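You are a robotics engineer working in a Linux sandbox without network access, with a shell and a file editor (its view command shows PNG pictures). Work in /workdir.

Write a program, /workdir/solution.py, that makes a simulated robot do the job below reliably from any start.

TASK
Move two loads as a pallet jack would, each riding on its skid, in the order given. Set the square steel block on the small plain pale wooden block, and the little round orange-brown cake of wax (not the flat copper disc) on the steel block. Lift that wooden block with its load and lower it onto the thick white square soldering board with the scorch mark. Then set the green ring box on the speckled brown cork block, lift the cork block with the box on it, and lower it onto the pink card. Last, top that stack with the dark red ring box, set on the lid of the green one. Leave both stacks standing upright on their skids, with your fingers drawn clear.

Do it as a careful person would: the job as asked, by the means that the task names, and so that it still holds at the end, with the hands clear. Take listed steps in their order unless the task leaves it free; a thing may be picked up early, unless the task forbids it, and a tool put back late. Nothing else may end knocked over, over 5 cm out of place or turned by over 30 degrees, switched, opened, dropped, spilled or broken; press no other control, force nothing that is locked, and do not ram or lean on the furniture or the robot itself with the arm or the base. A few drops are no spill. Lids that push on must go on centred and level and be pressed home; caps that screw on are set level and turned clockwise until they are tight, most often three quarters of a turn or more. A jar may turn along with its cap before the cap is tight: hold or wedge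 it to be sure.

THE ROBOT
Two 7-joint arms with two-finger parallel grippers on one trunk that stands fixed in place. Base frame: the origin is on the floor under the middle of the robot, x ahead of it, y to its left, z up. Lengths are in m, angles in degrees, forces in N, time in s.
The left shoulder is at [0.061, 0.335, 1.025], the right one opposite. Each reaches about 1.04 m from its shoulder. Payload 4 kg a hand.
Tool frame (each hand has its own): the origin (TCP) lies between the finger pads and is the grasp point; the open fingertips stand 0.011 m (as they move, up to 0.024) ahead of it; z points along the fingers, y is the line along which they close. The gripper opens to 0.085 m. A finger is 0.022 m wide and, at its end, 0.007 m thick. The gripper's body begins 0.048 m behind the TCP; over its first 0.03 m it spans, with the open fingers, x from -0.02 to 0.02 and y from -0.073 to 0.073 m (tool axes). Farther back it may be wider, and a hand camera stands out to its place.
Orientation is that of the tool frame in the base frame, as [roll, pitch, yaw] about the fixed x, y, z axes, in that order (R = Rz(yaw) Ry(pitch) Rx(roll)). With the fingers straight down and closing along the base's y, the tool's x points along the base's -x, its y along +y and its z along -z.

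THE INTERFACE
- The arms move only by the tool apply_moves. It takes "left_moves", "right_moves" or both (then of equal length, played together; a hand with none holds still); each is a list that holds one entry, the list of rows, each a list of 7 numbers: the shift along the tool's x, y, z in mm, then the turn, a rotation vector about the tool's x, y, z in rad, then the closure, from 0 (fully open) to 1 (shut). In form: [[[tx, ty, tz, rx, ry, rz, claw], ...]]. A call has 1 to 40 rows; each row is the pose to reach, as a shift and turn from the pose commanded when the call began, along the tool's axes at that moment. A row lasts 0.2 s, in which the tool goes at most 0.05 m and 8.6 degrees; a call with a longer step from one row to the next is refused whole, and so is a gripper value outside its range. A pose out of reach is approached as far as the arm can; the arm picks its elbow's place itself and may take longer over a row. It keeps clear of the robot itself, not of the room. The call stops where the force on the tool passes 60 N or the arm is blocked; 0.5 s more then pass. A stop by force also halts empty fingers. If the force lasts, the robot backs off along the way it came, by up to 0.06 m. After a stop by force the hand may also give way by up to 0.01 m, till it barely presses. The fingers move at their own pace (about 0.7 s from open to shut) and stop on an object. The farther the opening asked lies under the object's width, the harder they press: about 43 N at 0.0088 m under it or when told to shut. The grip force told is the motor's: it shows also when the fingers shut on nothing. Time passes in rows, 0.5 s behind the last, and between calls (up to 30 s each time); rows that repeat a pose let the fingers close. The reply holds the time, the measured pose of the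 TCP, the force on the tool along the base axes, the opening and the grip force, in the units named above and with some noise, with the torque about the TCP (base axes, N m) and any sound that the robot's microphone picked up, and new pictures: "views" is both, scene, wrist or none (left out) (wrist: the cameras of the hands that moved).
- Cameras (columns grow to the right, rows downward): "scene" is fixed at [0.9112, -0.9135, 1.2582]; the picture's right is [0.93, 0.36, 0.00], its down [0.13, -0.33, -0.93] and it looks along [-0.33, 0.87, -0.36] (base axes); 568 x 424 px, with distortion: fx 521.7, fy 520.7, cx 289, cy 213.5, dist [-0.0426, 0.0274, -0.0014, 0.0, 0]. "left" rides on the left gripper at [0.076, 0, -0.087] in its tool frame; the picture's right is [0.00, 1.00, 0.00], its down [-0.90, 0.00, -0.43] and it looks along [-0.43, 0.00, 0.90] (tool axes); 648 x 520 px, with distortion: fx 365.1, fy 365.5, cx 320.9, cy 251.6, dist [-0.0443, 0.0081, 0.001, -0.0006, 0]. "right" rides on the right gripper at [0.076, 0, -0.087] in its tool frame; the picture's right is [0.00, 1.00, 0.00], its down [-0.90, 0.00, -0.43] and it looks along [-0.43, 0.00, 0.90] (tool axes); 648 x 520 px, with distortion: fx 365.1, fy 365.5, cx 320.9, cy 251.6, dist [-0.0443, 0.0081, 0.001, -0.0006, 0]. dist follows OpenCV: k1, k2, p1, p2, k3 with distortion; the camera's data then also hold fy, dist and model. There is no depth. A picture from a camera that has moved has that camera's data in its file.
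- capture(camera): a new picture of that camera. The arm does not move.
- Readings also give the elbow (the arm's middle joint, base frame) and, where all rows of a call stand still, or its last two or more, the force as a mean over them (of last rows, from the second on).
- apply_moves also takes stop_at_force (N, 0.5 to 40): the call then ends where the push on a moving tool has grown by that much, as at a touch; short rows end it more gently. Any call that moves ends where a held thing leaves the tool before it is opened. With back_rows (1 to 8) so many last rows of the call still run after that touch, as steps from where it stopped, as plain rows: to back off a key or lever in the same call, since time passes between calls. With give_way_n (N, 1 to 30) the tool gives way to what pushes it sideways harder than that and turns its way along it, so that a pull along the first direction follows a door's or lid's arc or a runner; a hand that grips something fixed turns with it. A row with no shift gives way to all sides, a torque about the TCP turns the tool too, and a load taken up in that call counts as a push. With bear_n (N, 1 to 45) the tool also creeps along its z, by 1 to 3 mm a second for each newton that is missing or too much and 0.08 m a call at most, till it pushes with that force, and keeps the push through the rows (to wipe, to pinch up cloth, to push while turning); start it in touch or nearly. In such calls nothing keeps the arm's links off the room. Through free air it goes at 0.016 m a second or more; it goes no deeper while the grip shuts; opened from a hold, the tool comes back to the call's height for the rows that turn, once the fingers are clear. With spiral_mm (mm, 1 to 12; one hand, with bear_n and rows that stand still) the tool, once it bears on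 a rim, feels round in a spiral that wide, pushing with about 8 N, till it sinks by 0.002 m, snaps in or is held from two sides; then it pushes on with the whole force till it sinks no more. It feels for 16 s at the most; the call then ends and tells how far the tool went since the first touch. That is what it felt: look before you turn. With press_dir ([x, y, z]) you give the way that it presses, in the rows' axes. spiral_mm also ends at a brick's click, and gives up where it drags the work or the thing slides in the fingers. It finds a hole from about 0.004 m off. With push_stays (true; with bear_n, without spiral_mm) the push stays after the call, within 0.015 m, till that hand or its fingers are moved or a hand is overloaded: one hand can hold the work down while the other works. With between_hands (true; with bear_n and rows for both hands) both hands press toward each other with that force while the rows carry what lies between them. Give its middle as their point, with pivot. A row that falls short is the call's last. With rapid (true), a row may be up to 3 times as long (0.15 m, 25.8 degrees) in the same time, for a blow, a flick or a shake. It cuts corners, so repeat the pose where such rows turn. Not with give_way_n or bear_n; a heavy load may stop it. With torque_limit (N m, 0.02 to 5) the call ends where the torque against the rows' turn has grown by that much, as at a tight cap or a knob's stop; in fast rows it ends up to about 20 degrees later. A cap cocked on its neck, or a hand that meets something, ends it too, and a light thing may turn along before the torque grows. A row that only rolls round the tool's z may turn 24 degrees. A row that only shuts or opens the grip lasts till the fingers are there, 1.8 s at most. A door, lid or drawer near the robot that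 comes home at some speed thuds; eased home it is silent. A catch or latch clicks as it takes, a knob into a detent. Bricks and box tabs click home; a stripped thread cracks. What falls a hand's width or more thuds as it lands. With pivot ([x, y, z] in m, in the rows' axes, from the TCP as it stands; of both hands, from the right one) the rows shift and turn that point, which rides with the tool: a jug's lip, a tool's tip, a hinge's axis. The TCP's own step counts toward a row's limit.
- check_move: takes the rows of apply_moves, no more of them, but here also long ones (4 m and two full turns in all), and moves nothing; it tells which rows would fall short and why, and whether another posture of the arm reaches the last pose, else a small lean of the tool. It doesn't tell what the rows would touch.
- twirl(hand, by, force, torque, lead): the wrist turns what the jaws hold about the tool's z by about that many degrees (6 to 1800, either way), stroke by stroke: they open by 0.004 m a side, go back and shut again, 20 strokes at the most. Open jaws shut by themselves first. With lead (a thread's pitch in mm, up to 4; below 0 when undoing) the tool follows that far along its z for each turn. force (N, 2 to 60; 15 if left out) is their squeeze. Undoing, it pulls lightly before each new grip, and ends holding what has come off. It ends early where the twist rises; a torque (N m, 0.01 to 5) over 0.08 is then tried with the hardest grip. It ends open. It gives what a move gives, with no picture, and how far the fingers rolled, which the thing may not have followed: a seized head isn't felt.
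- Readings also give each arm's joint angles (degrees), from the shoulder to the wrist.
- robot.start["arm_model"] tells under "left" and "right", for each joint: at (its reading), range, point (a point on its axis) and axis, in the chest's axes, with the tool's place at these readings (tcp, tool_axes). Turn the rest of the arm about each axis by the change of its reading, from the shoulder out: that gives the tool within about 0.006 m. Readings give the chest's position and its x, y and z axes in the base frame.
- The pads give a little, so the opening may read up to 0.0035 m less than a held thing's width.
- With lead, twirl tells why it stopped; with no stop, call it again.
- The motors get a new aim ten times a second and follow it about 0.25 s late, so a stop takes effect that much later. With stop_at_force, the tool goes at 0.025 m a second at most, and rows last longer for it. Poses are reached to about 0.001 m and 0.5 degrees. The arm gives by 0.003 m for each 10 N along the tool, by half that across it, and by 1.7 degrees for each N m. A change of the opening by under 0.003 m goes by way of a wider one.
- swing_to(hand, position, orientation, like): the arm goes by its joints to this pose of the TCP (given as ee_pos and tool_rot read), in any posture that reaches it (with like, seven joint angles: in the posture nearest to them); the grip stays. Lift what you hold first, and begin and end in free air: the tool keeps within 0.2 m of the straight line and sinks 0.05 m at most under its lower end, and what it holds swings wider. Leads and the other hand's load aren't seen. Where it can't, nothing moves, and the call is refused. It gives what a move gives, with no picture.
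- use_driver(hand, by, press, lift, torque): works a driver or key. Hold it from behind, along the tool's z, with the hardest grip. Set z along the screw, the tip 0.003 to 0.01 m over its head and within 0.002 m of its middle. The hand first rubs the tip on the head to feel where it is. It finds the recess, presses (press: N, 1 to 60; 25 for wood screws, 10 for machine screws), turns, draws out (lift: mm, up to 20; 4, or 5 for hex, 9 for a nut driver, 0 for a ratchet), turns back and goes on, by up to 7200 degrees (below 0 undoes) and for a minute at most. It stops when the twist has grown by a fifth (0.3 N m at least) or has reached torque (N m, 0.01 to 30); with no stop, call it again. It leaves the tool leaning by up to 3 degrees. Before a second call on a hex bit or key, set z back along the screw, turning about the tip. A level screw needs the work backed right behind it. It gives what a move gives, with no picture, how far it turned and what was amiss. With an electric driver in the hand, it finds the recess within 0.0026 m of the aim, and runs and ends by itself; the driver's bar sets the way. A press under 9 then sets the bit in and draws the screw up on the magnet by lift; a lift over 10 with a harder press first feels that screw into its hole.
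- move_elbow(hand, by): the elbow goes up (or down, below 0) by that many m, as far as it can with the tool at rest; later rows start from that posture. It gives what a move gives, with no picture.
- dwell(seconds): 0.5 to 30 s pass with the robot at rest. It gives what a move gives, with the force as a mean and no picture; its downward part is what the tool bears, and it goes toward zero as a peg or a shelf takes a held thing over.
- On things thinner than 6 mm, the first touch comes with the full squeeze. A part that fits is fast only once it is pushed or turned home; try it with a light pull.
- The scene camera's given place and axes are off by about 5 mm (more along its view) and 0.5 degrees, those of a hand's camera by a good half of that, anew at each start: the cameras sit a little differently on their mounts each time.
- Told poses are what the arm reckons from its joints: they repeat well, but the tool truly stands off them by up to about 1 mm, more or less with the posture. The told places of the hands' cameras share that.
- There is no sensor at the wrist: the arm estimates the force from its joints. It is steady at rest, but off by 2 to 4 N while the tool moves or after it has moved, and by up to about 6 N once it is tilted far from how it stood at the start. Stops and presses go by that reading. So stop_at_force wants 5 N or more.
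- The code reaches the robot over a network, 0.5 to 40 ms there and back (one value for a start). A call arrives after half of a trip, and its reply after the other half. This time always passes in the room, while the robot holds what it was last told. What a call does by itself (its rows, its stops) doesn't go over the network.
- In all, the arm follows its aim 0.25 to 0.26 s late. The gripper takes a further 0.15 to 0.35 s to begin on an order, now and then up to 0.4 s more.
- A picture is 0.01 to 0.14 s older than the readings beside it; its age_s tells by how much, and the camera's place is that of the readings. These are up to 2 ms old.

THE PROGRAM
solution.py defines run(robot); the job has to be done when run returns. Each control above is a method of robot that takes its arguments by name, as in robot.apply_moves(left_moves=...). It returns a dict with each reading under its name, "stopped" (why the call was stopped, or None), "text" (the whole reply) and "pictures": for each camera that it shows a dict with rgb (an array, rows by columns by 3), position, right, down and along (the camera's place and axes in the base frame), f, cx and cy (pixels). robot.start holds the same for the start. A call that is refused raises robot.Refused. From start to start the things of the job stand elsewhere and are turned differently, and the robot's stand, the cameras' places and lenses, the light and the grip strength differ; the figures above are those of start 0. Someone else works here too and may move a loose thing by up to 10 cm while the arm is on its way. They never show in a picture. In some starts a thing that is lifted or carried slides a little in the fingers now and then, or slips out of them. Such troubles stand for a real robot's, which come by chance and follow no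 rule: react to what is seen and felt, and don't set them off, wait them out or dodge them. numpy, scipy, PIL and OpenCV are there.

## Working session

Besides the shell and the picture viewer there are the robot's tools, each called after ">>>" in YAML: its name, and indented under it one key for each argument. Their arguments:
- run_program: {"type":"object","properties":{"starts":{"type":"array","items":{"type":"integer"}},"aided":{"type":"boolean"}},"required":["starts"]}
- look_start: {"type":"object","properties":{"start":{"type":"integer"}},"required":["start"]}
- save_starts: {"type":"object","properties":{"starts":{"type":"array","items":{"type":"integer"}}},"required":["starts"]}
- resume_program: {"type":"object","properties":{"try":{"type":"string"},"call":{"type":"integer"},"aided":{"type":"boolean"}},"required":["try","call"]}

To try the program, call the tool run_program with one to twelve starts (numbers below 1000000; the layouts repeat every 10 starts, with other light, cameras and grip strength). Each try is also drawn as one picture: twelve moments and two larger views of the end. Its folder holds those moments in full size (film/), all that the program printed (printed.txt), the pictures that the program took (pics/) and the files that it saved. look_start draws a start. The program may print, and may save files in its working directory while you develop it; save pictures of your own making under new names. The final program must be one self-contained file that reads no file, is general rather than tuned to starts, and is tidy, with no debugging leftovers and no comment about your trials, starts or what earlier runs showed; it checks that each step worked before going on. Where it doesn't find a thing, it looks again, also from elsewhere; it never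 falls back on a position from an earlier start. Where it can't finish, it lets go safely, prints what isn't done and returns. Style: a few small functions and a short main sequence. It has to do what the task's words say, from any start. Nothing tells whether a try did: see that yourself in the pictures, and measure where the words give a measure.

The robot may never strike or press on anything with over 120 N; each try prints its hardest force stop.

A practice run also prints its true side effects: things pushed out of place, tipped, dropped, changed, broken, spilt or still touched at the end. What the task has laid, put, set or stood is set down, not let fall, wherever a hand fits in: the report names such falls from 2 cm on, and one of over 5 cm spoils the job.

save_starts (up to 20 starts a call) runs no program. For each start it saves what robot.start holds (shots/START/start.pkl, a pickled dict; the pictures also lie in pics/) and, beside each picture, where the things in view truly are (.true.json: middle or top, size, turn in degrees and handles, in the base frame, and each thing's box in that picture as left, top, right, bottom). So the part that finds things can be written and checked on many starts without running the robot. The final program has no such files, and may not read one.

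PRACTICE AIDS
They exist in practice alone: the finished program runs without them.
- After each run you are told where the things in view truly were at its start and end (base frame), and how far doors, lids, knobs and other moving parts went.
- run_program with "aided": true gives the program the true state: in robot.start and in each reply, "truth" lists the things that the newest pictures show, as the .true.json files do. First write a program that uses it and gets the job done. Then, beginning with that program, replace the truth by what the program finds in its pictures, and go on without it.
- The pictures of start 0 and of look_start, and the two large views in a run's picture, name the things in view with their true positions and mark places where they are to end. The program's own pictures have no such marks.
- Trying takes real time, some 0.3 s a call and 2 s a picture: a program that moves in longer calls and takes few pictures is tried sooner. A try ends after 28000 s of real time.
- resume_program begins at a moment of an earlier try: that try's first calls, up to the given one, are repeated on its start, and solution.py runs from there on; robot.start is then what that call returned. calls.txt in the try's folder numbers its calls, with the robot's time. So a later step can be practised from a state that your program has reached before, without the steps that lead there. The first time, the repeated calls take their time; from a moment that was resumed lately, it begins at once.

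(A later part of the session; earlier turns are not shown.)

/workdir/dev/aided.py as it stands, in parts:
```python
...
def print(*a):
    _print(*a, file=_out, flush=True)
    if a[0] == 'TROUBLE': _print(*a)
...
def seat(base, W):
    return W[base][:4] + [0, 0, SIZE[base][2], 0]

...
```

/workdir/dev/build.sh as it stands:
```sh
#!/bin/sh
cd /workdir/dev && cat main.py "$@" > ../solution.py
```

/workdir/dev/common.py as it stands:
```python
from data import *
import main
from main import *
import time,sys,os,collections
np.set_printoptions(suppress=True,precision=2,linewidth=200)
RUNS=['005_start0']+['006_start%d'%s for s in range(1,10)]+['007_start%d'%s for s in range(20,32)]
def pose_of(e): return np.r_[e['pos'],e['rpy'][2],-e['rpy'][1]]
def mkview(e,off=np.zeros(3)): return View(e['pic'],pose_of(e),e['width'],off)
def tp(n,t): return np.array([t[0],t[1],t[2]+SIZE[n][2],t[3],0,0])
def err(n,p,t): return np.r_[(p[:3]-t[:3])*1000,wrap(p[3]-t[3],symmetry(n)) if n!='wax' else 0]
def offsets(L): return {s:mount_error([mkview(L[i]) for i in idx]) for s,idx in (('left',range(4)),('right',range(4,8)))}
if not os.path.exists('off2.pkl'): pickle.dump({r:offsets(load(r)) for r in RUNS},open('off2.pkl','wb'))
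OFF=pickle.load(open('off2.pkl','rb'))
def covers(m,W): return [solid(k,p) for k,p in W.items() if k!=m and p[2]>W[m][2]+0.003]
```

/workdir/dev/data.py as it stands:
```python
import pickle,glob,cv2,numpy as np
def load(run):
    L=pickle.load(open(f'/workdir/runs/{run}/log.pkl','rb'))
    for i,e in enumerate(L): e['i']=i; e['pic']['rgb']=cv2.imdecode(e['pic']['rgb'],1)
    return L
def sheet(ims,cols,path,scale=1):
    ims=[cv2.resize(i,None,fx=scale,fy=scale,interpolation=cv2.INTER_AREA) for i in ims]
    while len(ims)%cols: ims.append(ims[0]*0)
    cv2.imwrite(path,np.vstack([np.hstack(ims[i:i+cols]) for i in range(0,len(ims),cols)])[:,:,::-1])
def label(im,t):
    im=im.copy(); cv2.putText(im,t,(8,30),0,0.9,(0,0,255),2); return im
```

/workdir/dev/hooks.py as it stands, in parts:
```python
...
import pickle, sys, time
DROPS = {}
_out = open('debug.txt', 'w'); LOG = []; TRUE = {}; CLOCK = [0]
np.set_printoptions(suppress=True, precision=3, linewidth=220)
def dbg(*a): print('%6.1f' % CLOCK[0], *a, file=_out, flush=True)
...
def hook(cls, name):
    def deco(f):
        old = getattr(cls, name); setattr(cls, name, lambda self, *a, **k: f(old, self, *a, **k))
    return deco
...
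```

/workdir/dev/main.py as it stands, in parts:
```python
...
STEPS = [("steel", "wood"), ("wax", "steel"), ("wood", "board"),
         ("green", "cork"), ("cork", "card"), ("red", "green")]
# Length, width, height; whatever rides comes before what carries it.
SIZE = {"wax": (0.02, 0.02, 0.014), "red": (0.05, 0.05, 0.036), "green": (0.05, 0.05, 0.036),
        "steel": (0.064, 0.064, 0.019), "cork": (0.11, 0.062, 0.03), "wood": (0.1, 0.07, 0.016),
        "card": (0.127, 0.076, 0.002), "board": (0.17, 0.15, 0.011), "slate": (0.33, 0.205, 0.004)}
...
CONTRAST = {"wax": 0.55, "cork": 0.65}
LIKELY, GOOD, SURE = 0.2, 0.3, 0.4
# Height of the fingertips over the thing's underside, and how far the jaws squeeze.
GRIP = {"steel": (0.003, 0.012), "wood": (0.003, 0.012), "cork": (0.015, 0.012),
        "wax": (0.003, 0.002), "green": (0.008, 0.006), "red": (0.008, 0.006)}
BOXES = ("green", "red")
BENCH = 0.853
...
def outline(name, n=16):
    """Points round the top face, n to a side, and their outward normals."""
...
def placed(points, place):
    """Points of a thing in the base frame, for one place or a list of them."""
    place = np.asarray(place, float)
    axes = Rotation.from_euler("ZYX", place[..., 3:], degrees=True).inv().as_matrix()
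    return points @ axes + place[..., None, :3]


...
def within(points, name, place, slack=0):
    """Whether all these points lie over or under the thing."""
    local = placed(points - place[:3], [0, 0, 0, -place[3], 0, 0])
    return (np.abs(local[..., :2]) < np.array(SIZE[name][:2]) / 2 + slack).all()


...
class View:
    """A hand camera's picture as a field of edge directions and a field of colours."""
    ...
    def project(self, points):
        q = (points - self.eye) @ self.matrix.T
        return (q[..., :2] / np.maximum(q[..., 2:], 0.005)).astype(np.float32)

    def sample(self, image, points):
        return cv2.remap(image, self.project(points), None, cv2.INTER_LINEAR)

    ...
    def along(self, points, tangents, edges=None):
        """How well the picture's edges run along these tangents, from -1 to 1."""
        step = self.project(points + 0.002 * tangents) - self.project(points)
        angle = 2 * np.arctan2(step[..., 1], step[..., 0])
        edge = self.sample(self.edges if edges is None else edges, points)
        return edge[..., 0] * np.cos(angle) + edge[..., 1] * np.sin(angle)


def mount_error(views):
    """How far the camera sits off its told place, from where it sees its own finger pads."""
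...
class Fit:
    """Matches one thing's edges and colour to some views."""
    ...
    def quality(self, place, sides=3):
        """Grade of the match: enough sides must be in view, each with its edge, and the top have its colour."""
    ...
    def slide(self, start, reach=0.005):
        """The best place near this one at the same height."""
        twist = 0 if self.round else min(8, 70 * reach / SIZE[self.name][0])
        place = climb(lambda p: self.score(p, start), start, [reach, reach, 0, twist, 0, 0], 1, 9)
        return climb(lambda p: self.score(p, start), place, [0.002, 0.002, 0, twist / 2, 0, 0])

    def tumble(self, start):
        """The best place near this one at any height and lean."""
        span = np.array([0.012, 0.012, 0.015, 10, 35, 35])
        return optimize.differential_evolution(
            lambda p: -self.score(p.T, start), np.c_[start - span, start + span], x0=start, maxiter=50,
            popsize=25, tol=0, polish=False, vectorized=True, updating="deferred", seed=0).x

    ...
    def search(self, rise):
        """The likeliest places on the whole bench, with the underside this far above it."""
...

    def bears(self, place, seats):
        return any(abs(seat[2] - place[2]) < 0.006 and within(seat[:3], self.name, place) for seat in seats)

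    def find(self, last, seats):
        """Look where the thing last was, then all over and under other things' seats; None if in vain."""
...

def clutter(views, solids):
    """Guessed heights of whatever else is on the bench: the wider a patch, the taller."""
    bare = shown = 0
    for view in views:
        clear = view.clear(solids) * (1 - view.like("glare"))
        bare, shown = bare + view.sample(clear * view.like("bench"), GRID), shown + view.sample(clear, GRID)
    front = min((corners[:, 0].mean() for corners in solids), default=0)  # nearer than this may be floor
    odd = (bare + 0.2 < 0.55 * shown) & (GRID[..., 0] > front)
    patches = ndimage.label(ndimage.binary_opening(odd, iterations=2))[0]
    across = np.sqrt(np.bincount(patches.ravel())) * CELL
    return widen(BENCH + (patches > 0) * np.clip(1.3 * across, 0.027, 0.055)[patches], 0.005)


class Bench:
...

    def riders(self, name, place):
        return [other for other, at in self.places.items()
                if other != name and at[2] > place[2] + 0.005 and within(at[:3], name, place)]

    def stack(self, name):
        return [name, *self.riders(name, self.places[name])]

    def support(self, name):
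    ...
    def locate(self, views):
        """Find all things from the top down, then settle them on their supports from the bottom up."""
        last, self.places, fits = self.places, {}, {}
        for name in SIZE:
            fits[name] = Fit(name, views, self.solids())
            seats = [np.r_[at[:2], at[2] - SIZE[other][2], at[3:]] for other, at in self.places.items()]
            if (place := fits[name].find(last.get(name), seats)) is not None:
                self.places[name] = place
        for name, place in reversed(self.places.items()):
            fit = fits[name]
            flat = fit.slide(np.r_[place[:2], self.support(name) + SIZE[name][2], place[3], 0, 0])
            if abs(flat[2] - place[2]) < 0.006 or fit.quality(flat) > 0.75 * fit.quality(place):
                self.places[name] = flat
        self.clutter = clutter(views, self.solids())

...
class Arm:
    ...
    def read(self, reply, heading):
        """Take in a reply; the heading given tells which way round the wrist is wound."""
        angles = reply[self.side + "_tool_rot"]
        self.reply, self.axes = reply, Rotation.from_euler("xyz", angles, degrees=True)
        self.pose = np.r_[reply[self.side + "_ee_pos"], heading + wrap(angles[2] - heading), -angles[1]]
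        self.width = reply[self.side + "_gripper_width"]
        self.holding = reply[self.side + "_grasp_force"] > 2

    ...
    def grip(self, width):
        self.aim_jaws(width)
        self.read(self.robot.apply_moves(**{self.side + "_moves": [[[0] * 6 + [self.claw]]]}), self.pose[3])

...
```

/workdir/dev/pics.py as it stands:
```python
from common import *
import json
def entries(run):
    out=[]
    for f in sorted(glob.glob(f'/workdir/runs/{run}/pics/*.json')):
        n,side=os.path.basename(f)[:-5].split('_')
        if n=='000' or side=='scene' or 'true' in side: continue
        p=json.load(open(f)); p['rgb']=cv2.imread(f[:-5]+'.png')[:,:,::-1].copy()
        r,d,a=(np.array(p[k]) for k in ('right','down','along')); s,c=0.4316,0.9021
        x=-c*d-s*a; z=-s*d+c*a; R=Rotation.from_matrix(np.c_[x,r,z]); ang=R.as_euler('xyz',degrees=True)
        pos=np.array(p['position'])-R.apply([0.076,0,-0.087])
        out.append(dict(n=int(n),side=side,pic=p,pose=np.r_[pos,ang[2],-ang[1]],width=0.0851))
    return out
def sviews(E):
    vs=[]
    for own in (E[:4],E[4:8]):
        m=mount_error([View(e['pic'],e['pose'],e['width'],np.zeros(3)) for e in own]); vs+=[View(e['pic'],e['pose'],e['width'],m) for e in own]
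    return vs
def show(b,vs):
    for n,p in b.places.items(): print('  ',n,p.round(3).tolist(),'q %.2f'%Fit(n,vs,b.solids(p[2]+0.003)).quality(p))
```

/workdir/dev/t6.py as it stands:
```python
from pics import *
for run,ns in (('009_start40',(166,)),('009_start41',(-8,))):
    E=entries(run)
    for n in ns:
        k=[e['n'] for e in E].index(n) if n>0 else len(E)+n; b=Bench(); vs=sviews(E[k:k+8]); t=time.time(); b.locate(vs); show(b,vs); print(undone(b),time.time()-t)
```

```bash
cd /workdir/dev && python - <<'E'
s=open('main.py').read()
old=s[s.index("    def bears(self, place, seats):"):s.index("def clutter(")]
new='''    def find(self, last, seat):
        """Look where the thing last was, then all over and under the seat of its load; None if in vain."""
        def worth(place):
            bears = seat is not None and abs(seat[2] - place[2]) < 0.006 and within(seat[:3], self.name, place)
            stays = last is not None and np.linalg.norm(place[:3] - last[:3]) < 0.006
            return self.quality(place) + 0.35 * bears + 0.1 * stays

        tries = [] if last is None else [self.slide(last)]
        if tries and self.quality(tries[0]) > GOOD:
            return tries[0]
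        tries += self.search(0)
        if max(map(self.quality, tries)) < SURE:
            tries += [place for rise in np.arange(0.007, 0.075, 0.007) for place in self.search(rise)]
            if seat is not None and seat[2] > BENCH + 0.01 + SIZE[self.name][2]:
                tries.append(self.slide(seat))
        best = max(tries, key=worth)
        best = max(best, self.tumble(best), key=worth)
        return best if worth(best) > GOOD else None


'''
s=s.replace(old,new)
old=s[s.index("            seats = [np.r_"):s.index("        for name, place in reversed(self.places.items()):")]
new='''            if (place := fits[name].find(last.get(name), self.seat(LOAD.get(name)))) is not None:
                self.places[name] = place
'''
s=s.replace(old,new)
s=s.replace('''    def riders(self, name, place):
        return [other for other, at in self.places.items()
                if other != name and at[2] > place[2] + 0.005 and within(at[:3], name, place)]

    def stack(self, name):
        return [name, *self.riders(name, self.places[name])]
''','''    def seat(self, name):
        """The place of the thing's underside, if it is known."""
        return self.places[name] - [0, 0, SIZE[name][2], 0, 0, 0] if name in self.places else None

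    def stack(self, name):
        """The thing and all that rides on it."""
        place = self.places[name]
        return [name] + [other for other, at in self.places.items()
                         if at[2] > place[2] + 0.005 and within(at[:3], name, place)]
''')
s=s.replace('''("red", "green")]
''','''("red", "green")]
LOAD = {base: name for name, base in STEPS}
''',1)
s=s.replace("LIKELY, GOOD, SURE = 0.2, 0.3, 0.4","FAINT, GOOD, SURE = 0.1, 0.3, 0.4").replace("LIKELY","FAINT")
s=s.replace('"wax": (0.003, 0.002)','"wax": (0.003, 0.0025)').replace('_grasp_force"] > 2','_grasp_force"] > 1.2')
open('main.py','w').write(s)
h=open('hooks.py').read()
h=h.replace("DROPS = {}\n","")
open('hooks.py','w').write(h)
open('drops.py','w').write('''
import random
PENDING = {n: random.random() for n in ('steel', 'wax', 'wood', 'green', 'cork', 'red')}
NOW = [None]
@hook(Transfer, 'carry')
def _(old, self, a, b):
    NOW[0] = self.name
    try: old(self, a, b)
    finally: NOW[0] = None
@hook(Arm, 'move')
def _(old, self, *poses, **k):
    if NOW[0] in PENDING and len(poses) > 1:
        f = PENDING.pop(NOW[0]); n = max(1, int(f * len(poses)))
        old(self, *poses[:n], **k); dbg('DROP', NOW[0], '%.2f' % f); self.grip(self.width + 0.014)
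        self.robot.dwell(seconds=1)
        return 'test drop of %s at %.2f' % (NOW[0], f)
    return old(self, *poses, **k)
''')
E
python t6.py; ./build.sh hooks.py drops.py
```

```text
   wax [0.805, -0.064, 0.918, 0.309, 0.0, 0.0] q 1.20
   red [0.782, -0.302, 0.957, -2.688, 0.0, 0.0] q 0.53
   green [0.783, -0.301, 0.921, -3.433, 0.0, 0.0] q 0.60
   steel [0.804, -0.063, 0.904, -4.582, -0.485, -0.781] q 0.52
   cork [0.785, -0.303, 0.885, -2.901, 0.0, 0.0] q 0.62
   wood [0.81, -0.068, 0.874, 177.327, 0.615, -1.118] q 0.50
   card [0.782, -0.305, 0.855, -2.448, 0.0, 0.0] q 0.42
   board [0.803, -0.065, 0.868, 175.965, 0.0, 0.0] q 0.70
   slate [0.794, -0.078, 0.857, 84.437, 0.0, 0.0] q 0.74
[('steel', 'wood'), ('wood', 'board')] 48.00684356689453
   wax [0.749, -0.062, 0.917, 0.093, 0.0, 0.0] q 1.00
   red [0.55, -0.127, 0.957, 64.258, 0.0, 0.0] q 0.52
   green [0.551, -0.127, 0.921, 63.821, 0.0, 0.0] q 0.31
   steel [0.75, -0.063, 0.903, -3.144, 0.0, 0.0] q 0.48
   cork [0.553, -0.128, 0.885, 152.713, 0.0, 0.0] q 0.55
   wood [0.751, -0.063, 0.884, -3.921, 0.0, 0.0] q 0.49
   card [0.553, -0.129, 0.855, 153.592, 0.0, 0.0] q 0.62
   board [0.751, -0.063, 0.868, 176.063, 0.0, 0.0] q 0.66
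   slate [0.742, -0.077, 0.857, 84.538, 0.0, 0.0] q 0.72
[] 60.43762707710266
```

```bash
cd /workdir/dev && python - <<'E'
s=open('main.py').read()
old=s[s.index("        tries += self.search(0)\n"):s.index("        best = max(tries, key=worth)")]
new='''        tries += self.search(0)
        if seat is not None and (rise := seat[2] - SIZE[self.name][2] - BENCH) > 0.007:
            tries += [self.slide(seat), *self.search(rise)]
        if max(map(worth, tries)) < SURE:
            tries += [place for rise in np.arange(0.007, 0.075, 0.007) for place in self.search(rise)]
'''
s=s.replace(old,new)
open('main.py','w').write(s)
E
python t6.py | grep -E "wood|steel|green|\[\]"; ./build.sh hooks.py drops.py
```

```text
   green [0.783, -0.301, 0.921, -3.433, 0.0, 0.0] q 0.60
   steel [0.804, -0.063, 0.903, -4.753, 0.0, 0.0] q 0.51
   wood [0.805, -0.063, 0.884, -3.314, 0.0, 0.0] q 0.45
[] 30.04405641555786
   green [0.551, -0.127, 0.921, 63.821, 0.0, 0.0] q 0.31
   steel [0.75, -0.063, 0.903, -3.144, 0.0, 0.0] q 0.48
   wood [0.751, -0.063, 0.884, -3.921, 0.0, 0.0] q 0.49
[] 30.054988145828247
```

>>> run_program:
  starts: [50,51,52,53]
  aided: true

```text
start 50: the program ran to its end; ended at 752 s after 418 calls; force stops 0; side effects: none; picture: runs/011_start50/film.png
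truly, at the start (base frame, m): steel bench block middle [0.587, 0.345, 0.862], turned 95.0 degrees; wooden block middle [0.591, 0.185, 0.861], turned -126.0 degrees; beeswax cake middle [0.822, 0.195, 0.86], turned -64.0 degrees; steel bench block top [0.587, 0.345, 0.872], turned 87.0 degrees; soldering board top [0.801, -0.065, 0.868], turned -90.0 degrees; ring box middle [0.6, -0.149, 0.865], turned 140.0 degrees; sanding block middle [0.599, 0.03, 0.868], turned 23.0 degrees; index card middle [0.78, -0.305, 0.854], turned -3.0 degrees; ring box middle [0.615, -0.457, 0.865], turned 159.0 degrees; green ring box lid middle [0.6, -0.149, 0.885], turned to -0.0 degrees (shut 0.0, open 95.0); copper blank middle [0.62, -0.41, 0.854], turned -90.0 degrees; red ring box lid middle [0.615, -0.457, 0.885], turned to -0.0 degrees (shut 0.0, open 95.0); small cup middle [0.786, 0.132, 0.866], turned -90.0 degrees; polishing point middle [0.809, 0.1, 0.86], turned -82.0 degrees
truly, at the end (base frame, m): steel bench block middle [0.7, 0.042, 0.887], turned 109.0 degrees; wooden block middle [0.709, 0.043, 0.871], turned -160.0 degrees; beeswax cake middle [0.698, 0.045, 0.904], turned -80.0 degrees; steel bench block top [0.698, 0.044, 0.897], turned 101.0 degrees; soldering board top [0.798, -0.064, 0.868], turned -90.0 degrees; ring box middle [0.6, -0.149, 0.865], turned 140.0 degrees; sanding block middle [0.599, 0.03, 0.868], turned 23.0 degrees; index card middle [0.78, -0.305, 0.854], turned -3.0 degrees; ring box middle [0.615, -0.457, 0.865], turned 159.0 degrees; green ring box lid middle [0.6, -0.149, 0.885], turned to -0.0 degrees (shut 0.0, open 95.0); red ring box lid middle [0.615, -0.457, 0.885], turned to -0.0 degrees (shut 0.0, open 95.0); copper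 blank middle [0.62, -0.41, 0.854], turned -90.0 degrees; copper tongs middle [0.591, -0.645, 0.858], turned -90.0 degrees; tongs leg middle [0.61, -0.639, 0.858], turned to -0.0 degrees (shut 0.0, open 10.0); quench bowl middle [0.81, -0.44, 0.878], turned -90.0 degrees; bottle cap middle [0.75, -0.705, 0.979], turned -90.0 degrees
truly, parts that move: green ring box lid turns from 0 (shut) to 95 (open) degrees: -0 at the start, -0 to -0 on the way, -0 at the end; red ring box lid turns from 0 (shut) to 95 (open) degrees: -0 at the start, -0 to -0 on the way, -0 at the end; tongs leg turns from 0 (shut) to 10 (open) degrees: -0 at the start, -0 to -0 on the way, -0 at the end; findings box catch turns from 0 (shut) to 80 (open) degrees: -0 at the start, -0 to -0 on the way, -0 at the end; igniter button slides from 0 (shut) to 5 (open) mm: -0 at the start, -0 to -0 on the way, -0 at the end; findings box lid turns from 0 (shut) to 100 (open) degrees: -0 at the start, -0 to -0 on the way, -0 at the end
Looking again: the left hand did not arrive: test drop of steel at 0.34.
Looking again: the left hand did not arrive: stopped in row 16 (left hand): the held thing left the tool; the commanded pose is now the measured one.
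Looking again: the wax is not in the fingers.
Looking again: the left hand did not arrive: test drop of wax at 0.27.
Looking again: the right hand did not arrive: test drop of wood at 0.63.
Looking again: the wax is not as it should be.
Looking again: the left hand did not arrive: out of reach.
Looking again: the wax is not in the fingers.
Looking again: the wax is not in the fingers.
Looking again: the wax is not in the fingers.
Looking again: the wax is not in the fingers.
Looking again: the right hand did not arrive: out of reach.
Not done: wood onto board, green onto cork, cork onto card, red onto green

start 51: the program ran to its end; ended at 620 s after 357 calls; force stops 0; side effects: none; picture: runs/011_start51/film.png
truly, at the start (base frame, m): steel bench block middle [0.542, 0.421, 0.862], turned 130.0 degrees; wooden block middle [0.671, 0.286, 0.861], turned -16.0 degrees; beeswax cake middle [0.825, 0.117, 0.86], turned -161.0 degrees; steel bench block top [0.542, 0.421, 0.872], turned 122.0 degrees; soldering board top [0.751, -0.065, 0.868], turned -90.0 degrees; ring box middle [0.653, -0.371, 0.865], turned 14.0 degrees; sanding block middle [0.53, 0.128, 0.868], turned 82.0 degrees; index card middle [0.553, -0.13, 0.854], turned -26.0 degrees; ring box middle [0.641, -0.508, 0.865], turned 85.0 degrees; green ring box lid middle [0.653, -0.371, 0.885], turned to -0.0 degrees (shut 0.0, open 95.0); copper blank middle [0.57, -0.41, 0.854], turned -90.0 degrees; slate tile middle [0.742, -0.078, 0.855], turned -96.0 degrees; soldering board middle [0.751, -0.065, 0.862], turned -94.0 degrees
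truly, at the end (base frame, m): steel bench block middle [0.75, -0.06, 0.893], turned 176.0 degrees; wooden block middle [0.752, -0.063, 0.876], turned -4.0 degrees; beeswax cake middle [0.746, -0.058, 0.91], turned -168.0 degrees; steel bench block top [0.75, -0.06, 0.903], turned 168.0 degrees; soldering board top [0.751, -0.065, 0.868], turned -90.0 degrees; ring box middle [0.555, -0.126, 0.897], turned 157.0 degrees; sanding block middle [0.556, -0.13, 0.87], turned 154.0 degrees; index card middle [0.553, -0.13, 0.854], turned -26.0 degrees; ring box middle [0.556, -0.125, 0.933], turned 67.0 degrees; green ring box lid middle [0.555, -0.126, 0.917], turned to -0.0 degrees (shut 0.0, open 95.0); copper blank middle [0.57, -0.41, 0.854], turned -90.0 degrees; red ring box lid middle [0.556, -0.125, 0.953], turned to -0.0 degrees (shut 0.0, open 95.0); copper tongs middle [0.541, -0.645, 0.858], turned -90.0 degrees; tongs leg middle [0.56, -0.639, 0.858], turned to -0.0 degrees (shut 0.0, open 10.0); quench bowl middle [0.76, -0.44, 0.878], turned -90.0 degrees; bottle cap middle [0.7, -0.705, 0.979], turned -90.0 degrees
truly, parts that move: green ring box lid turns from 0 (shut) to 95 (open) degrees: -0 at the start, -0 to -0 on the way, -0 at the end; red ring box lid turns from 0 (shut) to 95 (open) degrees: -0 at the start, -0 to -0 on the way, -0 at the end; tongs leg turns from 0 (shut) to 10 (open) degrees: -0 at the start, -0 to -0 on the way, -0 at the end; findings box catch turns from 0 (shut) to 80 (open) degrees: -0 at the start, -0 to -0 on the way, -0 at the end; igniter button slides from 0 (shut) to 5 (open) mm: -0 at the start, -0 to -0 on the way, -0 at the end; findings box lid turns from 0 (shut) to 100 (open) degrees: -0 at the start, -0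 to -0 on the way, -0 at the end; gas slider slides from 0 (shut) to 8 (open) mm: 0 at the start, 0 to 0 on the way, 0 at the end
Looking again: the left hand did not arrive: test drop of steel at 0.55.
Looking again: the left hand did not arrive: test drop of wax at 0.35.
Looking again: the left hand did not arrive: test drop of wood at 0.13.
Looking again: the right hand did not arrive: test drop of green at 0.57.
Looking again: the left hand did not arrive: test drop of cork at 0.59.
Looking again: the red is not as it should be.
Looking again: the right hand did not arrive: test drop of red at 0.60.
Both stacks stand in place.

start 52: the program ran to its end; ended at 697 s after 384 calls; force stops 0; side effects: spare box tipped; picture: runs/011_start52/film.png
truly, at the start (base frame, m): steel bench block middle [0.505, 0.395, 0.862], turned -87.0 degrees; wooden block middle [0.604, 0.352, 0.861], turned -103.0 degrees; beeswax cake middle [0.498, 0.246, 0.86], turned 128.0 degrees; steel bench block top [0.505, 0.395, 0.872], turned -95.0 degrees; soldering board top [0.751, -0.015, 0.868], turned -90.0 degrees; ring box middle [0.577, -0.274, 0.865], turned 155.0 degrees; sanding block middle [0.54, 0.036, 0.868], turned -12.0 degrees; index card middle [0.639, -0.435, 0.854], turned 90.0 degrees; ring box middle [0.548, -0.444, 0.865], turned -126.0 degrees; green ring box lid middle [0.577, -0.274, 0.885], turned to -0.0 degrees (shut 0.0, open 95.0); copper blank middle [0.57, -0.36, 0.854], turned -90.0 degrees; red ring box lid middle [0.548, -0.444, 0.885], turned to -0.0 degrees (shut 0.0, open 95.0)
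truly, at the end (base frame, m): steel bench block middle [0.748, -0.016, 0.893], turned 175.0 degrees; wooden block middle [0.749, -0.014, 0.876], turned 176.0 degrees; beeswax cake middle [0.744, -0.019, 0.91], turned 47.0 degrees; steel bench block top [0.748, -0.016, 0.903], turned 167.0 degrees; soldering board top [0.751, -0.015, 0.868], turned -90.0 degrees; ring box middle [0.639, -0.435, 0.897], turned -91.0 degrees; sanding block middle [0.638, -0.436, 0.87], turned 91.0 degrees; index card middle [0.639, -0.435, 0.854], turned 90.0 degrees; ring box middle [0.556, -0.421, 0.878], turned -115.0 degrees; green ring box lid middle [0.639, -0.435, 0.917], turned to -0.0 degrees (shut 0.0, open 95.0); red ring box lid middle [0.538, -0.412, 0.878], turned to 0.1 degrees (shut 0.0, open 95.0); copper blank middle [0.57, -0.36, 0.854], turned -90.0 degrees; copper tongs middle [0.541, -0.595, 0.858], turned -90.0 degrees; tongs leg middle [0.56, -0.589, 0.858], turned to -0.0 degrees (shut 0.0, open 10.0); bottle cap middle [0.7, -0.655, 0.979], turned -90.0 degrees; quench bowl middle [0.76, -0.39, 0.878], turned -90.0 degrees
truly, parts that move: green ring box lid turns from 0 (shut) to 95 (open) degrees: -0 at the start, -0 to -0 on the way, -0 at the end; red ring box lid turns from 0 (shut) to 95 (open) degrees: -0 at the start, -0 to 0.1 on the way, 0.1 at the end; tongs leg turns from 0 (shut) to 10 (open) degrees: -0 at the start, -0 to -0 on the way, -0 at the end; findings box catch turns from 0 (shut) to 80 (open) degrees: -0 at the start, -0 to -0 on the way, -0 at the end; igniter button slides from 0 (shut) to 5 (open) mm: -0 at the start, -0 to -0 on the way, -0 at the end; gas slider slides from 0 (shut) to 8 (open) mm: 0 at the start, 0 to 0 on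 the way, 0 at the end; findings box lid turns from 0 (shut) to 100 (open) degrees: -0 at the start, -0 to -0 on the way, -0 at the end
Looking again: the steel is not as it should be.
Looking again: the left hand did not arrive: test drop of steel at 0.91.
Looking again: the left hand did not arrive: test drop of wax at 0.94.
Looking again: the left hand did not arrive: test drop of wood at 0.39.
Looking again: the right hand did not arrive: test drop of green at 0.06.
Looking again: the right hand did not arrive: test drop of cork at 0.87.
Looking again: the right hand did not arrive: test drop of red at 0.37.
Looking again: the red is not to be seen.
Looking again: the red is not to be seen.
Looking again: the red is not to be seen.
Looking again: the red is not as it should be.
Looking again: the red is not as it should be.
Not done: red onto green

start 53: the program ran to its end; ended at 617 s after 347 calls; force stops 0; side effects: spare box tipped; picture: runs/011_start53/film.png
truly, at the start (base frame, m): steel bench block middle [0.574, 0.343, 0.862], turned -47.0 degrees; wooden block middle [0.679, 0.151, 0.861], turned -83.0 degrees; beeswax cake middle [0.707, 0.368, 0.86], turned 177.0 degrees; steel bench block top [0.574, 0.343, 0.872], turned -55.0 degrees; soldering board top [0.801, -0.065, 0.868], turned -90.0 degrees; ring box middle [0.622, -0.185, 0.865], turned -111.0 degrees; sanding block middle [0.577, 0.021, 0.868], turned 77.0 degrees; index card middle [0.71, -0.29, 0.854], turned 0.0 degrees; ring box middle [0.615, -0.339, 0.865], turned -12.0 degrees; green ring box lid middle [0.622, -0.185, 0.885], turned to -0.0 degrees (shut 0.0, open 95.0); small cup middle [0.786, 0.132, 0.866], turned -90.0 degrees; red ring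 box lid middle [0.615, -0.339, 0.885], turned to -0.0 degrees (shut 0.0, open 95.0); polishing point middle [0.809, 0.1, 0.86], turned -82.0 degrees
truly, at the end (base frame, m): steel bench block middle [0.804, -0.066, 0.893], turned -4.0 degrees; wooden block middle [0.802, -0.068, 0.876], turned -3.0 degrees; beeswax cake middle [0.805, -0.066, 0.91], turned -120.0 degrees; ring box middle [0.71, -0.288, 0.897], turned -180.0 degrees; sanding block middle [0.71, -0.288, 0.87], turned 0.0 degrees; index card middle [0.71, -0.29, 0.854], turned 0.0 degrees; ring box middle [0.711, -0.288, 0.944], turned -180.0 degrees; green ring box lid middle [0.71, -0.288, 0.917], turned to -0.0 degrees (shut 0.0, open 95.0); copper blank middle [0.62, -0.41, 0.854], turned -90.0 degrees; red ring box lid middle [0.711, -0.288, 0.924], turned to -0.0 degrees (shut 0.0, open 95.0); copper tongs middle [0.591, -0.645, 0.858], turned -90.0 degrees; tongs leg middle [0.61, -0.639, 0.858], turned to -0.0 degrees (shut 0.0, open 10.0); bottle cap middle [0.75, -0.705, 0.979], turned -90.0 degrees; quench bowl middle [0.81, -0.44, 0.878], turned -90.0 degrees; cleaning solution bottle middle [0.75, -0.705, 0.918], turned -90.0 degrees
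truly, parts that move: green ring box lid turns from 0 (shut) to 95 (open) degrees: -0 at the start, -0 to -0 on the way, -0 at the end; red ring box lid turns from 0 (shut) to 95 (open) degrees: -0 at the start, -0 to 0.1 on the way, -0 at the end; tongs leg turns from 0 (shut) to 10 (open) degrees: -0 at the start, -0 to -0 on the way, -0 at the end; findings box catch turns from 0 (shut) to 80 (open) degrees: -0 at the start, -0 to -0 on the way, -0 at the end; igniter button slides from 0 (shut) to 5 (open) mm: -0 at the start, -0 to -0 on the way, -0 at the end; findings box lid turns from 0 (shut) to 100 (open) degrees: -0 at the start, -0 to -0 on the way, -0 at the end
Looking again: the left hand did not arrive: test drop of steel at 0.83.
Looking again: the left hand did not arrive: test drop of wax at 0.42.
Looking again: the left hand did not arrive: test drop of wood at 0.85.
Looking again: the right hand did not arrive: test drop of green at 0.52.
Looking again: the right hand did not arrive: test drop of cork at 0.51.
Looking again: the right hand did not arrive: test drop of red at 0.68.
Both stacks stand in place.
```

```bash
cd /workdir/runs; grep -B2 "left the tool" 0{08,10,11}*/debug.txt | grep -v TROUBLE | cut -c1-135; grep -B2 "left the tool" 00[567]*/debug.txt | cut -c1-110; sed -n '/DROP wood/,$p' 011_start50/debug.txt | grep -E "found (wax|steel|wood|board)|PLAN|TROUBLE|grip|LOCATE" | head -32 | cut -c1-150
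```

```text
008_start20/debug.txt- 121.3    grip 0.0580 0.0699 30.5 [1.2, 0.5, 3.6]
008_start20/debug.txt- 124.4    move r [ 0.589  0.184  0.906 53.5   34.8  ] off [-0.   0.3 -1.4] F [2.1, 1.8, -5.9] w 0.0699 30.5   
008_start20/debug.txt: 126.9    move r [ 0.651  0.108  0.926 36.    35.   ] off [-145.1  174.    15. ] F [1.9, -0.4, 2.5] w 0.0581 0.0 
--
010_start43/debug.txt- 193.7   grade 31 green 0.41  err [-1.  -0.5  0. ] 0
010_start43/debug.txt- 193.7    grip 0.0500 0.062 41.6 [-0.3, 0.2, 0.6]
010_start43/debug.txt: 197.3    move r [ 0.577  0.022  0.92  77.1    9.9  ] off [-0.  -0.2 -0.8] F [0.4, 0.1, 0.0] w 0.0504 0.0  stoppe
--
011_start50/debug.txt- 112.4    grip 0.0520 0.064 40.8 [-0.1, -0.5, -0.3]
011_start50/debug.txt- 115.5    move l [  0.586   0.3     0.906 -95.4    -0.2  ] off [ 0.  -0.1 -0.6] F [-0.9, 0.4, -6.5] w 0.064 40.3 
011_start50/debug.txt: 119.1    move l [  0.59    0.187   0.911 -37.1     0.3  ] off [-0.4  1.1  0.8] F [-0.6, -1.1, 0.5] w 0.0524 0.1 
--
011_start51/debug.txt- 305.4    grip 0.0440 0.0496 16.9 [-0.9, 0.5, -1.4]
011_start51/debug.txt- 309.2    move r [ 0.649 -0.372  0.916 14.1   14.8  ] off [-0.3 -0.3  0.1] F [0.4, -0.6, -1.8] w 0.0496 16.4   
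011_start51/debug.txt: 312.6    move r [ 0.598 -0.156  0.915 43.6   15.3  ] off [ 14.4 -59.5  -1. ] F [-0.4, 1.0, -1.2] w 0.0441 0.0 zm
007_start22/debug.txt-      moved steel [  0.539    0.47     0.8525 -88.       0.    ] [  0.54     0.47     0.
007_start22/debug.txt-    inhand [ 0.7 -0.5  0.8] [-88.   1.]
007_start22/debug.txt:  58.3 left over wood err [ 0.4  1.3 -0.1] 0.3 0.1 F [0.0, -0.6, 0.4] w 0.0525 0.0 stopp
--
007_start22/debug.txt-  71.9 left around steel err [-0.3  0.3  0.4] 0.1 -0.0 F [-0.4, -0.4, 0.4] w 0.0851 0.2 
007_start22/debug.txt-  grip 0.052000000000000005 0.064 25.7 [-0.2, -0.5, 0.4] None
007_start22/debug.txt:  75.3 left lifted steel err [ 0.  -0.1  0.5] 0.1 -0.0 F [-0.6, -1.4, -0.4] w 0.0525 0.0
--
007_start22/debug.txt-  240.9 right around red err [-0.2 -0.3 -0. ] 0.1 -0.1 F [0.7, 0.5, 1.8] w 0.0739 0.1  [
007_start22/debug.txt-  grip 0.044000000000000004 0.0495 15.2 [0.7, 0.6, 1.2] None
007_start22/debug.txt:  245.6 right lifted red err [ 0.2 -0.2 -0.9] 0.1 -0.1 F [-1.3, 0.5, -1.0] w 0.0439 0.1 
--
007_start23/debug.txt-      moved steel [  0.574    0.343    0.8525 -47.       0.    ] [  0.575    0.337    0.
007_start23/debug.txt-    inhand [  1.5  -5.9 -50. ] [-64.   0.]
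007_start23/debug.txt:  48.3 left over wood err [-105.3  191.4   -0.4] 36.1 0.2 F [0.7, -0.4, 0.0] w 0.0525 0.
 321.2    grip 0.0840 0.084 0.2 [0.1, -0.4, -0.8]
 321.2 TROUBLE the right hand did not arrive: test drop of wood at 0.63
 352.6 LOCATE 65 35 s missing [] undone ['steel', 'wax', 'wood', 'green', 'cork', 'red']
 352.6    found wax [ 0.681  0.081  0.903  0.128 -6.726 -9.916] q 0.92 err [-1.1  1.8 -0.4] -0 TILT 12
 352.6    found steel [ 0.7    0.056  0.899 20.375  0.     0.   ] q 0.26 err [-2.3  1.8  4.3] 1 TILT 12
 352.6    found wood [  0.711   0.041   0.88   20.002  -3.863 -11.167] q 0.59 err [-2.2  1.9  0.8] 0 TILT 12
 352.6    found board [  0.799  -0.064   0.868 175.867   0.      0.   ] q 0.68 err [-2.   0.5  0.5] -0
 352.6 PLAN ['steel'] wood left 0.085 [  0.698   0.059   0.904 -69.625  30.   ] [  0.71    0.044   0.904 -69.998  30.   ]
 390.8    grip 0.0520 0.0652 40.0 [0.3, 0.3, 1.3]
 405.1    grip 0.0853 0.0852 0.1 [0.5, -0.1, 1.1]
 413.4 PLAN ['wax'] steel left 0.044 [  0.677   0.087   0.904 -59.872  35.   ] [  0.706   0.046   0.928 -39.998  35.   ]
 417.7 TROUBLE the wax is not as it should be
 442.4 LOCATE 79 6 s missing [] undone ['wax', 'wood', 'green', 'cork', 'red']
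 442.4    found wax [  0.69    0.067   0.906  -0.014  -2.895 -11.588] q 0.96 err [-1.5  2.  -0. ] -0 TILT 12
 442.4    found steel [ 0.71   0.039  0.899 18.464  0.     0.   ] q 0.37 err [-1.6 -0.7  0.3] 0 TILT 12
 442.4    found wood [  0.71    0.041   0.88   20.439  -3.863 -11.167] q 0.61 err [-2.7  2.1  0.8] 0 TILT 12
 442.4    found board [  0.799  -0.064   0.868 175.931   0.      0.   ] q 0.72 err [-2.2  0.5  0.5] -0
 442.4 PLAN ['wax'] steel left 0.044 [  0.689   0.071   0.909 -75.014  20.   ] [  0.706   0.041   0.928 -26.536  20.   ]
 458.2    grip 0.0175 0.0196 7.0 [-1.5, 3.0, 9.7]
 461.7 TROUBLE the left hand did not arrive: out of reach
 472.8    grip 0.0356 0.0352 0.0 [0.4, 0.2, 0.8]
 501.2 LOCATE 90 13 s missing [] undone ['wax', 'wood', 'green', 'cork', 'red']
 501.2    found wax [  0.69    0.066   0.906  -0.014  -2.895 -11.588] q 0.91 err [-1.3  1.7 -0. ] -0 TILT 12
 501.2    found steel [ 0.701  0.038  0.899 19.841  0.     0.   ] q 0.24 err [-1.6  0.7  1.3] 1 TILT 12
 501.2    found wood [  0.71    0.041   0.88   20.111  -3.863 -11.167] q 0.47 err [-1.6  1.7  0.8] 0 TILT 12
 501.2    found board [  0.799  -0.065   0.868 175.867   0.      0.   ] q 0.66 err [-1.5  0.4  0.5] -0
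 501.2 PLAN ['wax'] steel left 0.044 [  0.688   0.071   0.929 -75.014  25.   ] [  0.697   0.041   0.929 -40.159  25.   ]
 522.9    grip 0.0175 0.0176 0.6 [0.1, 1.0, 2.4]
 522.9 TROUBLE the wax is not in the fingers
 552.3 LOCATE 101 2 s missing [] undone ['wax', 'wood', 'green', 'cork', 'red']
 552.3    found wax [  0.69    0.066   0.906  -0.014  -2.895 -11.588] q 0.91 err [-1.2  1.7 -0. ] -0 TILT 12
 552.3    found steel [ 0.701  0.039  0.899 20.525  0.     0.   ] q 0.31 err [-1.6  1.8  1.3] 2 TILT 12
```

```bash
cd /workdir/dev; cat > t7.py <<'E'
from common import *
ims=[]
def crop(e,p,s=4,n=320):
    v=View(e['pic'],e['pose'],e['width'],e['mount']); sc=v.edges.shape[1]/648
    c=v.project(np.array([[p]]))[0,0]/sc
    im=cv2.resize(e['pic']['rgb'],None,fx=s,fy=s,interpolation=cv2.INTER_CUBIC)
    return cv2.getRectSubPix(im,(n,n),(float(c[0]*s),float(c[1]*s)))
L=load('011_start52'); S=[e for e in L if e['tag'].startswith('survey')][-8:]
ims+=[crop(e,[.55,-.418,.885],3) for e in S[4:]]
L=load('011_start53'); S=[e for e in L if e['tag'].startswith('survey')]
t=S[-9]['all']['red']; print(t,[x for x in S[-9]['raw'] if 'box' in x['name']][:1])
ims+=[crop(e,[t[0],t[1],.875],3) for e in S[-12:-8]]
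t=S[7]['all']['red']; ims+=[crop(e,[t[0],t[1],.875],3) for e in S[4:8]]
sheet(ims,4,'a.png')
E
python t7.py
```

```text
[  0.6  -0.3   0.9 175.  180. ] [{'name': 'ring box', 'centre': [0.71, -0.288, 0.897], 'size': [0.05, 0.05, 0.024], 'yaw': -180.0, 'tilt': 0, 'foot_top_z': [0.885, 0.909]}]
```

View /workdir/dev/a.png

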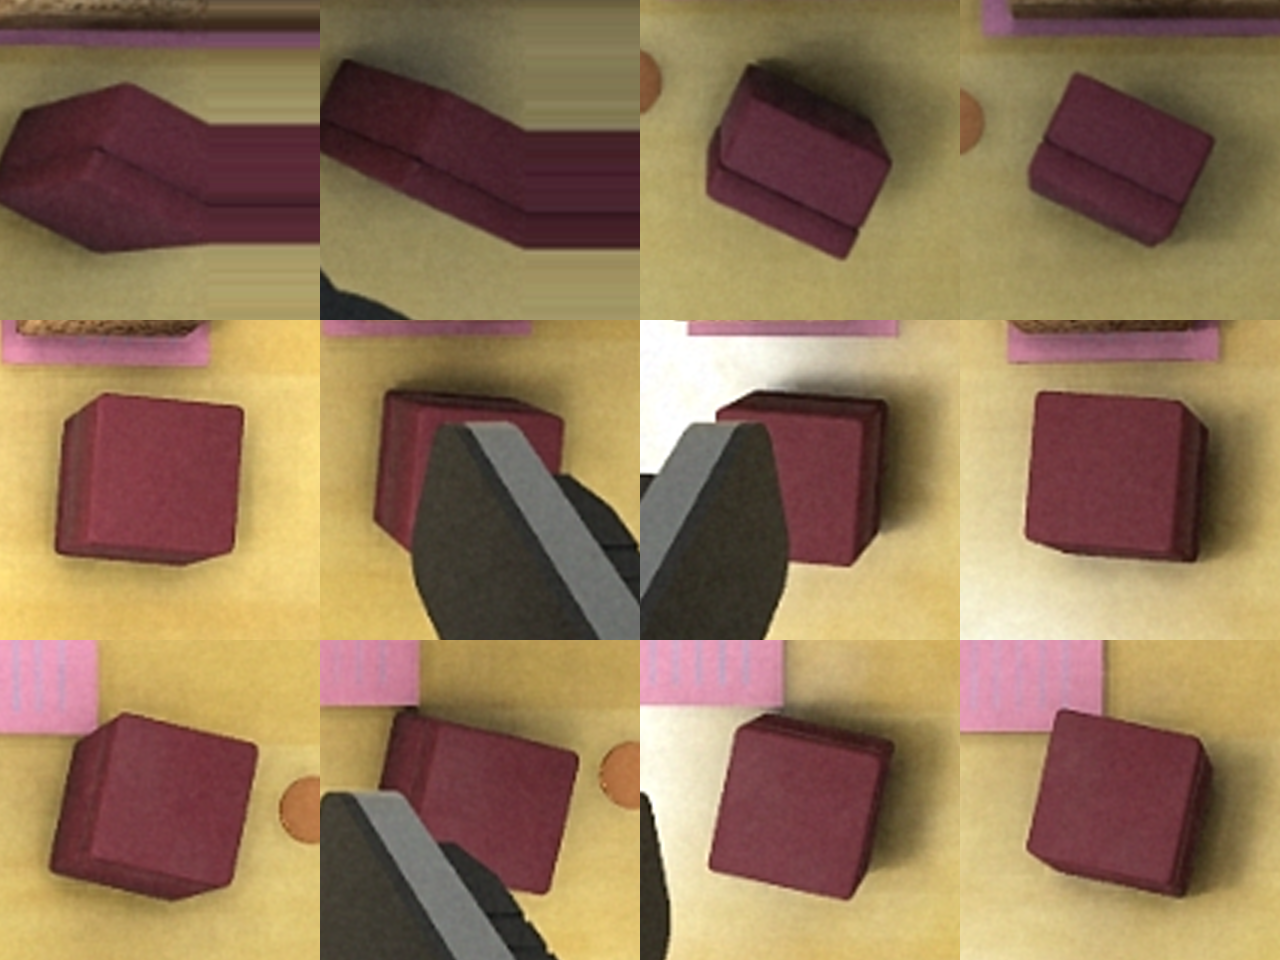

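```bash
cd /workdir/dev; cat > seam.py <<'E'
from common import *
def surveys(run):
    L=load(run)
    if 'places' in L[0]:
        idx=[i for i,e in enumerate(L) if e['tag'].startswith('survey')][::8]
        for i in idx:
            vs=[]
            for own in (L[i:i+4],L[i+4:i+8]):
                m=own[0]['mount']; m=m+mount_error([View(e['pic'],e['pose'],e['width'],m) for e in own]); vs+=[View(e['pic'],e['pose'],e['width'],m) for e in own]
            T=L[i+7]['all']; yield i,vs,{n:np.r_[t[:4],0,0] for n,t in T.items()},{n:t[4] for n,t in T.items()},L[i:i+8]
    else:
        yield 0,[mkview(e,OFF[run][e['side']]) for e in L[:8]],{n:tp(n,t) for n,t in L[7]['all'].items() if n in SIZE},{},L[:8]
if __name__=='__main__':
  out=[]
  runs=RUNS+sorted(os.path.basename(d) for d in glob.glob('/workdir/runs/01[01]*'))
  for run in runs[int(sys.argv[1])::2]:
    for i,vs,W,tilt,E in surveys(run):
        for n in BOXES:
            if n not in W or 5<tilt.get(n,0)<175: continue
            p=W[n].copy(); up=tilt.get(n,0)<90
            if not up: p[2]-=0.012
            f=Fit(n,vs,covers(n,W)); p=f.slide(p)
            rim,normal=outline(n,12); rec=[]
            for (v,clear,_),e in zip(f.layers,E):
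                K=np.array([[e['pic']['f'],0,e['pic']['cx']],[0,e['pic']['fy'],e['pic']['cy']],[0,0,1]])
                g=np.log(cv2.undistort(e['pic']['rgb'],K,np.array(e['pic']['dist'],float)).astype(np.float32).mean(2)+10)
                g=cv2.resize(g,v.edges.shape[1::-1],interpolation=cv2.INTER_AREA)
                q=Fit(n,[v],covers(n,W)).slide(p,0.002)
                pts=np.array([placed(rim-[0,0,d],q) for d in np.arange(0,0.0361,0.001)])
                o=placed(normal,q)-q[:3]; ray=v.eye-pts[18]; face=(o*ray).sum(1)/np.linalg.norm(ray,axis=1)
                tan=placed(np.cross([0,0,1],normal),q)-q[:3]
                rec.append((face,v.sample(clear,pts),v.sample(g,pts),v.sample(v.colours[...,2].copy(),pts),v.along(pts,tan)))
            out.append((run,i,n,up,p,rec))
  pickle.dump(out,open('seam%s.pkl'%sys.argv[1],'wb'))
E
python seam.py 0 & python seam.py 1; wait; cat > seam2.py <<'E'
import pickle,numpy as np
np.set_printoptions(suppress=True,precision=3,linewidth=200)
D=pickle.load(open('seam0.pkl','rb'))+pickle.load(open('seam1.pkl','rb'))
for key in ('g','val','along'):
  for lo in (0.2,0.35):
    R=[];prof=[]
    for run,i,n,up,p,rec in D:
        num=0;den=0
        for face,clear,g,val,al in rec:
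            w=np.clip(face-lo,0,1)*clear[[8,12,24,28]].min(0)
            img={'g':g,'val':np.log(val+0.04),'along':al}[key]
            num=num+(img*w).sum(1); den+=w.sum()
        if den==0: R.append((np.nan,up,0)); continue
        pr=num/den
        v=(lambda d:(pr[d-4]+pr[d+4])/2-pr[d]) if key!='along' else (lambda d:pr[d-2:d+3].mean())
        R.append((v(12)-v(24),up,den))
        if up: prof.append(pr-pr.mean())
    R=np.array(R); u=R[(R[:,1]==1)&~np.isnan(R[:,0]),0]
    print(key,lo,len(u),'nan',np.isnan(R[:,0]).sum(),np.percentile(u,[0,2,10,50,90]),'inverted',R[R[:,1]==0,0])
  print(np.mean(prof,0)[::2])
E
python seam2.py
```

```text
g 0.2 161 nan 0 [-0.115 -0.088 -0.071 -0.032 -0.002] inverted [0.073 0.082]
g 0.35 141 nan 21 [-0.142 -0.104 -0.08  -0.029  0.006] inverted [  nan 0.091]
[ 0.007 -0.037 -0.001  0.026  0.011  0.046  0.069  0.059  0.046  0.037  0.018 -0.01  -0.044 -0.083 -0.128 -0.172 -0.139  0.087  0.307]
val 0.2 161 nan 0 [-0.072 -0.039 -0.033 -0.01   0.018] inverted [0.003 0.018]
val 0.35 141 nan 21 [-0.101 -0.058 -0.04  -0.004  0.025] inverted [  nan 0.019]
[ 0.083  0.05   0.062  0.04   0.016  0.018  0.029  0.032  0.026  0.013 -0.009 -0.038 -0.074 -0.112 -0.142 -0.138 -0.061  0.077  0.223]
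along 0.2 161 nan 0 [-0.652 -0.325 -0.234 -0.056  0.128] inverted [ 0.006 -0.079]
along 0.35 141 nan 21 [-0.417 -0.346 -0.294 -0.108  0.13 ] inverted [   nan -0.144]
[ 0.122  0.29   0.147 -0.117 -0.19  -0.066 -0.079 -0.148 -0.174 -0.127 -0.061 -0.006  0.024 -0.021 -0.157 -0.149  0.12   0.366  0.303]
```

```bash
cd /workdir/dev; cat > seam2.py <<'E'
import pickle,numpy as np
np.set_printoptions(suppress=True,precision=3,linewidth=200)
D=pickle.load(open('seam0.pkl','rb'))+pickle.load(open('seam1.pkl','rb'))
def run(f,name,lo=0.2):
    R=[]
    for run,i,n,up,p,rec in D:
        a=np.zeros(2); den=1e-9
        for face,clear,g,val,al in rec:
            w=(np.clip(face-lo,0,1)*clear[[8,12,24,28]].min(0)).reshape(4,-1)
            for k in range(4):
                if w[k].sum()>0:
                    pr=(g.reshape(37,4,-1)[:,k]*w[k]).sum(1)/w[k].sum(); a+=w[k].sum()*np.array([f(pr,12),f(pr,24)]); den+=w[k].sum()
        R.append(((a[0]-a[1])/den,up))
    R=np.array(R); u=R[R[:,1]==1,0]; print(name,lo,np.percentile(u,[0,1,5,25,50]),'inverted',R[R[:,1]==0,0])
for lo in (0.1,0.25):
  for h in (3,4):
    run(lambda p,d:p[d]-(p[d-h]+p[d+h])/2,'ridge%d'%h,lo)
    run(lambda p,d:p[d]-p[d-h],'step%d'%h,lo)
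    run(lambda p,d:max(p[e]-p[e-h] for e in range(d-1,d+3)),'maxstep%d'%h,lo)
    run(lambda p,d:max(abs(p[e]-(p[e-h]+p[e+h])/2) for e in range(d-2,d+2)),'absridge%d'%h,lo)
    run(lambda p,d:np.maximum(np.diff(p[d-h-1:d+h-1]),0).sum(),'rise%d'%h,lo)
E
python seam2.py
```

```text
ridge3 0.1 [-0.035 -0.033  0.001  0.015  0.027] inverted [-0.039 -0.05 ]
step3 0.1 [-0.062 -0.01   0.003  0.026  0.052] inverted [ 0.023 -0.037]
maxstep3 0.1 [-0.01   0.     0.014  0.042  0.066] inverted [ 0.016 -0.032]
absridge3 0.1 [-0.001 -0.     0.007  0.02   0.029] inverted [-0.022 -0.046]
rise3 0.1 [-0.005  0.     0.007  0.028  0.046] inverted [ 0.002 -0.025]
ridge4 0.1 [-0.05  -0.047 -0.001  0.018  0.035] inverted [-0.065 -0.08 ]
step4 0.1 [-0.046 -0.02   0.007  0.039  0.068] inverted [ 0.014 -0.046]
maxstep4 0.1 [-0.001  0.004  0.022  0.054  0.079] inverted [ 0.006 -0.042]
absridge4 0.1 [-0.007 -0.005  0.01   0.024  0.035] inverted [-0.031 -0.063]
rise4 0.1 [-0.008 -0.001  0.01   0.034  0.05 ] inverted [-0.    -0.032]
ridge3 0.25 [-0.05  -0.04  -0.001  0.014  0.026] inverted [-0.043 -0.054]
step3 0.25 [-0.086 -0.008  0.007  0.041  0.07 ] inverted [ 0.012 -0.042]
maxstep3 0.25 [-0.015  0.003  0.029  0.06   0.085] inverted [ 0.006 -0.035]
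absridge3 0.25 [0.    0.004 0.009 0.023 0.034] inverted [-0.025 -0.048]
rise3 0.25 [0.    0.    0.018 0.036 0.059] inverted [-0.    -0.029]
ridge4 0.25 [-0.065 -0.056 -0.008  0.015  0.033] inverted [-0.069 -0.085]
step4 0.25 [-0.066 -0.024  0.015  0.054  0.089] inverted [ 0.006 -0.051]
maxstep4 0.25 [0.    0.006 0.035 0.077 0.098] inverted [-0.005 -0.046]
absridge4 0.25 [-0.005 -0.     0.01   0.026  0.043] inverted [-0.033 -0.067]
rise4 0.25 [0.    0.    0.021 0.047 0.062] inverted [-0.001 -0.036]
```

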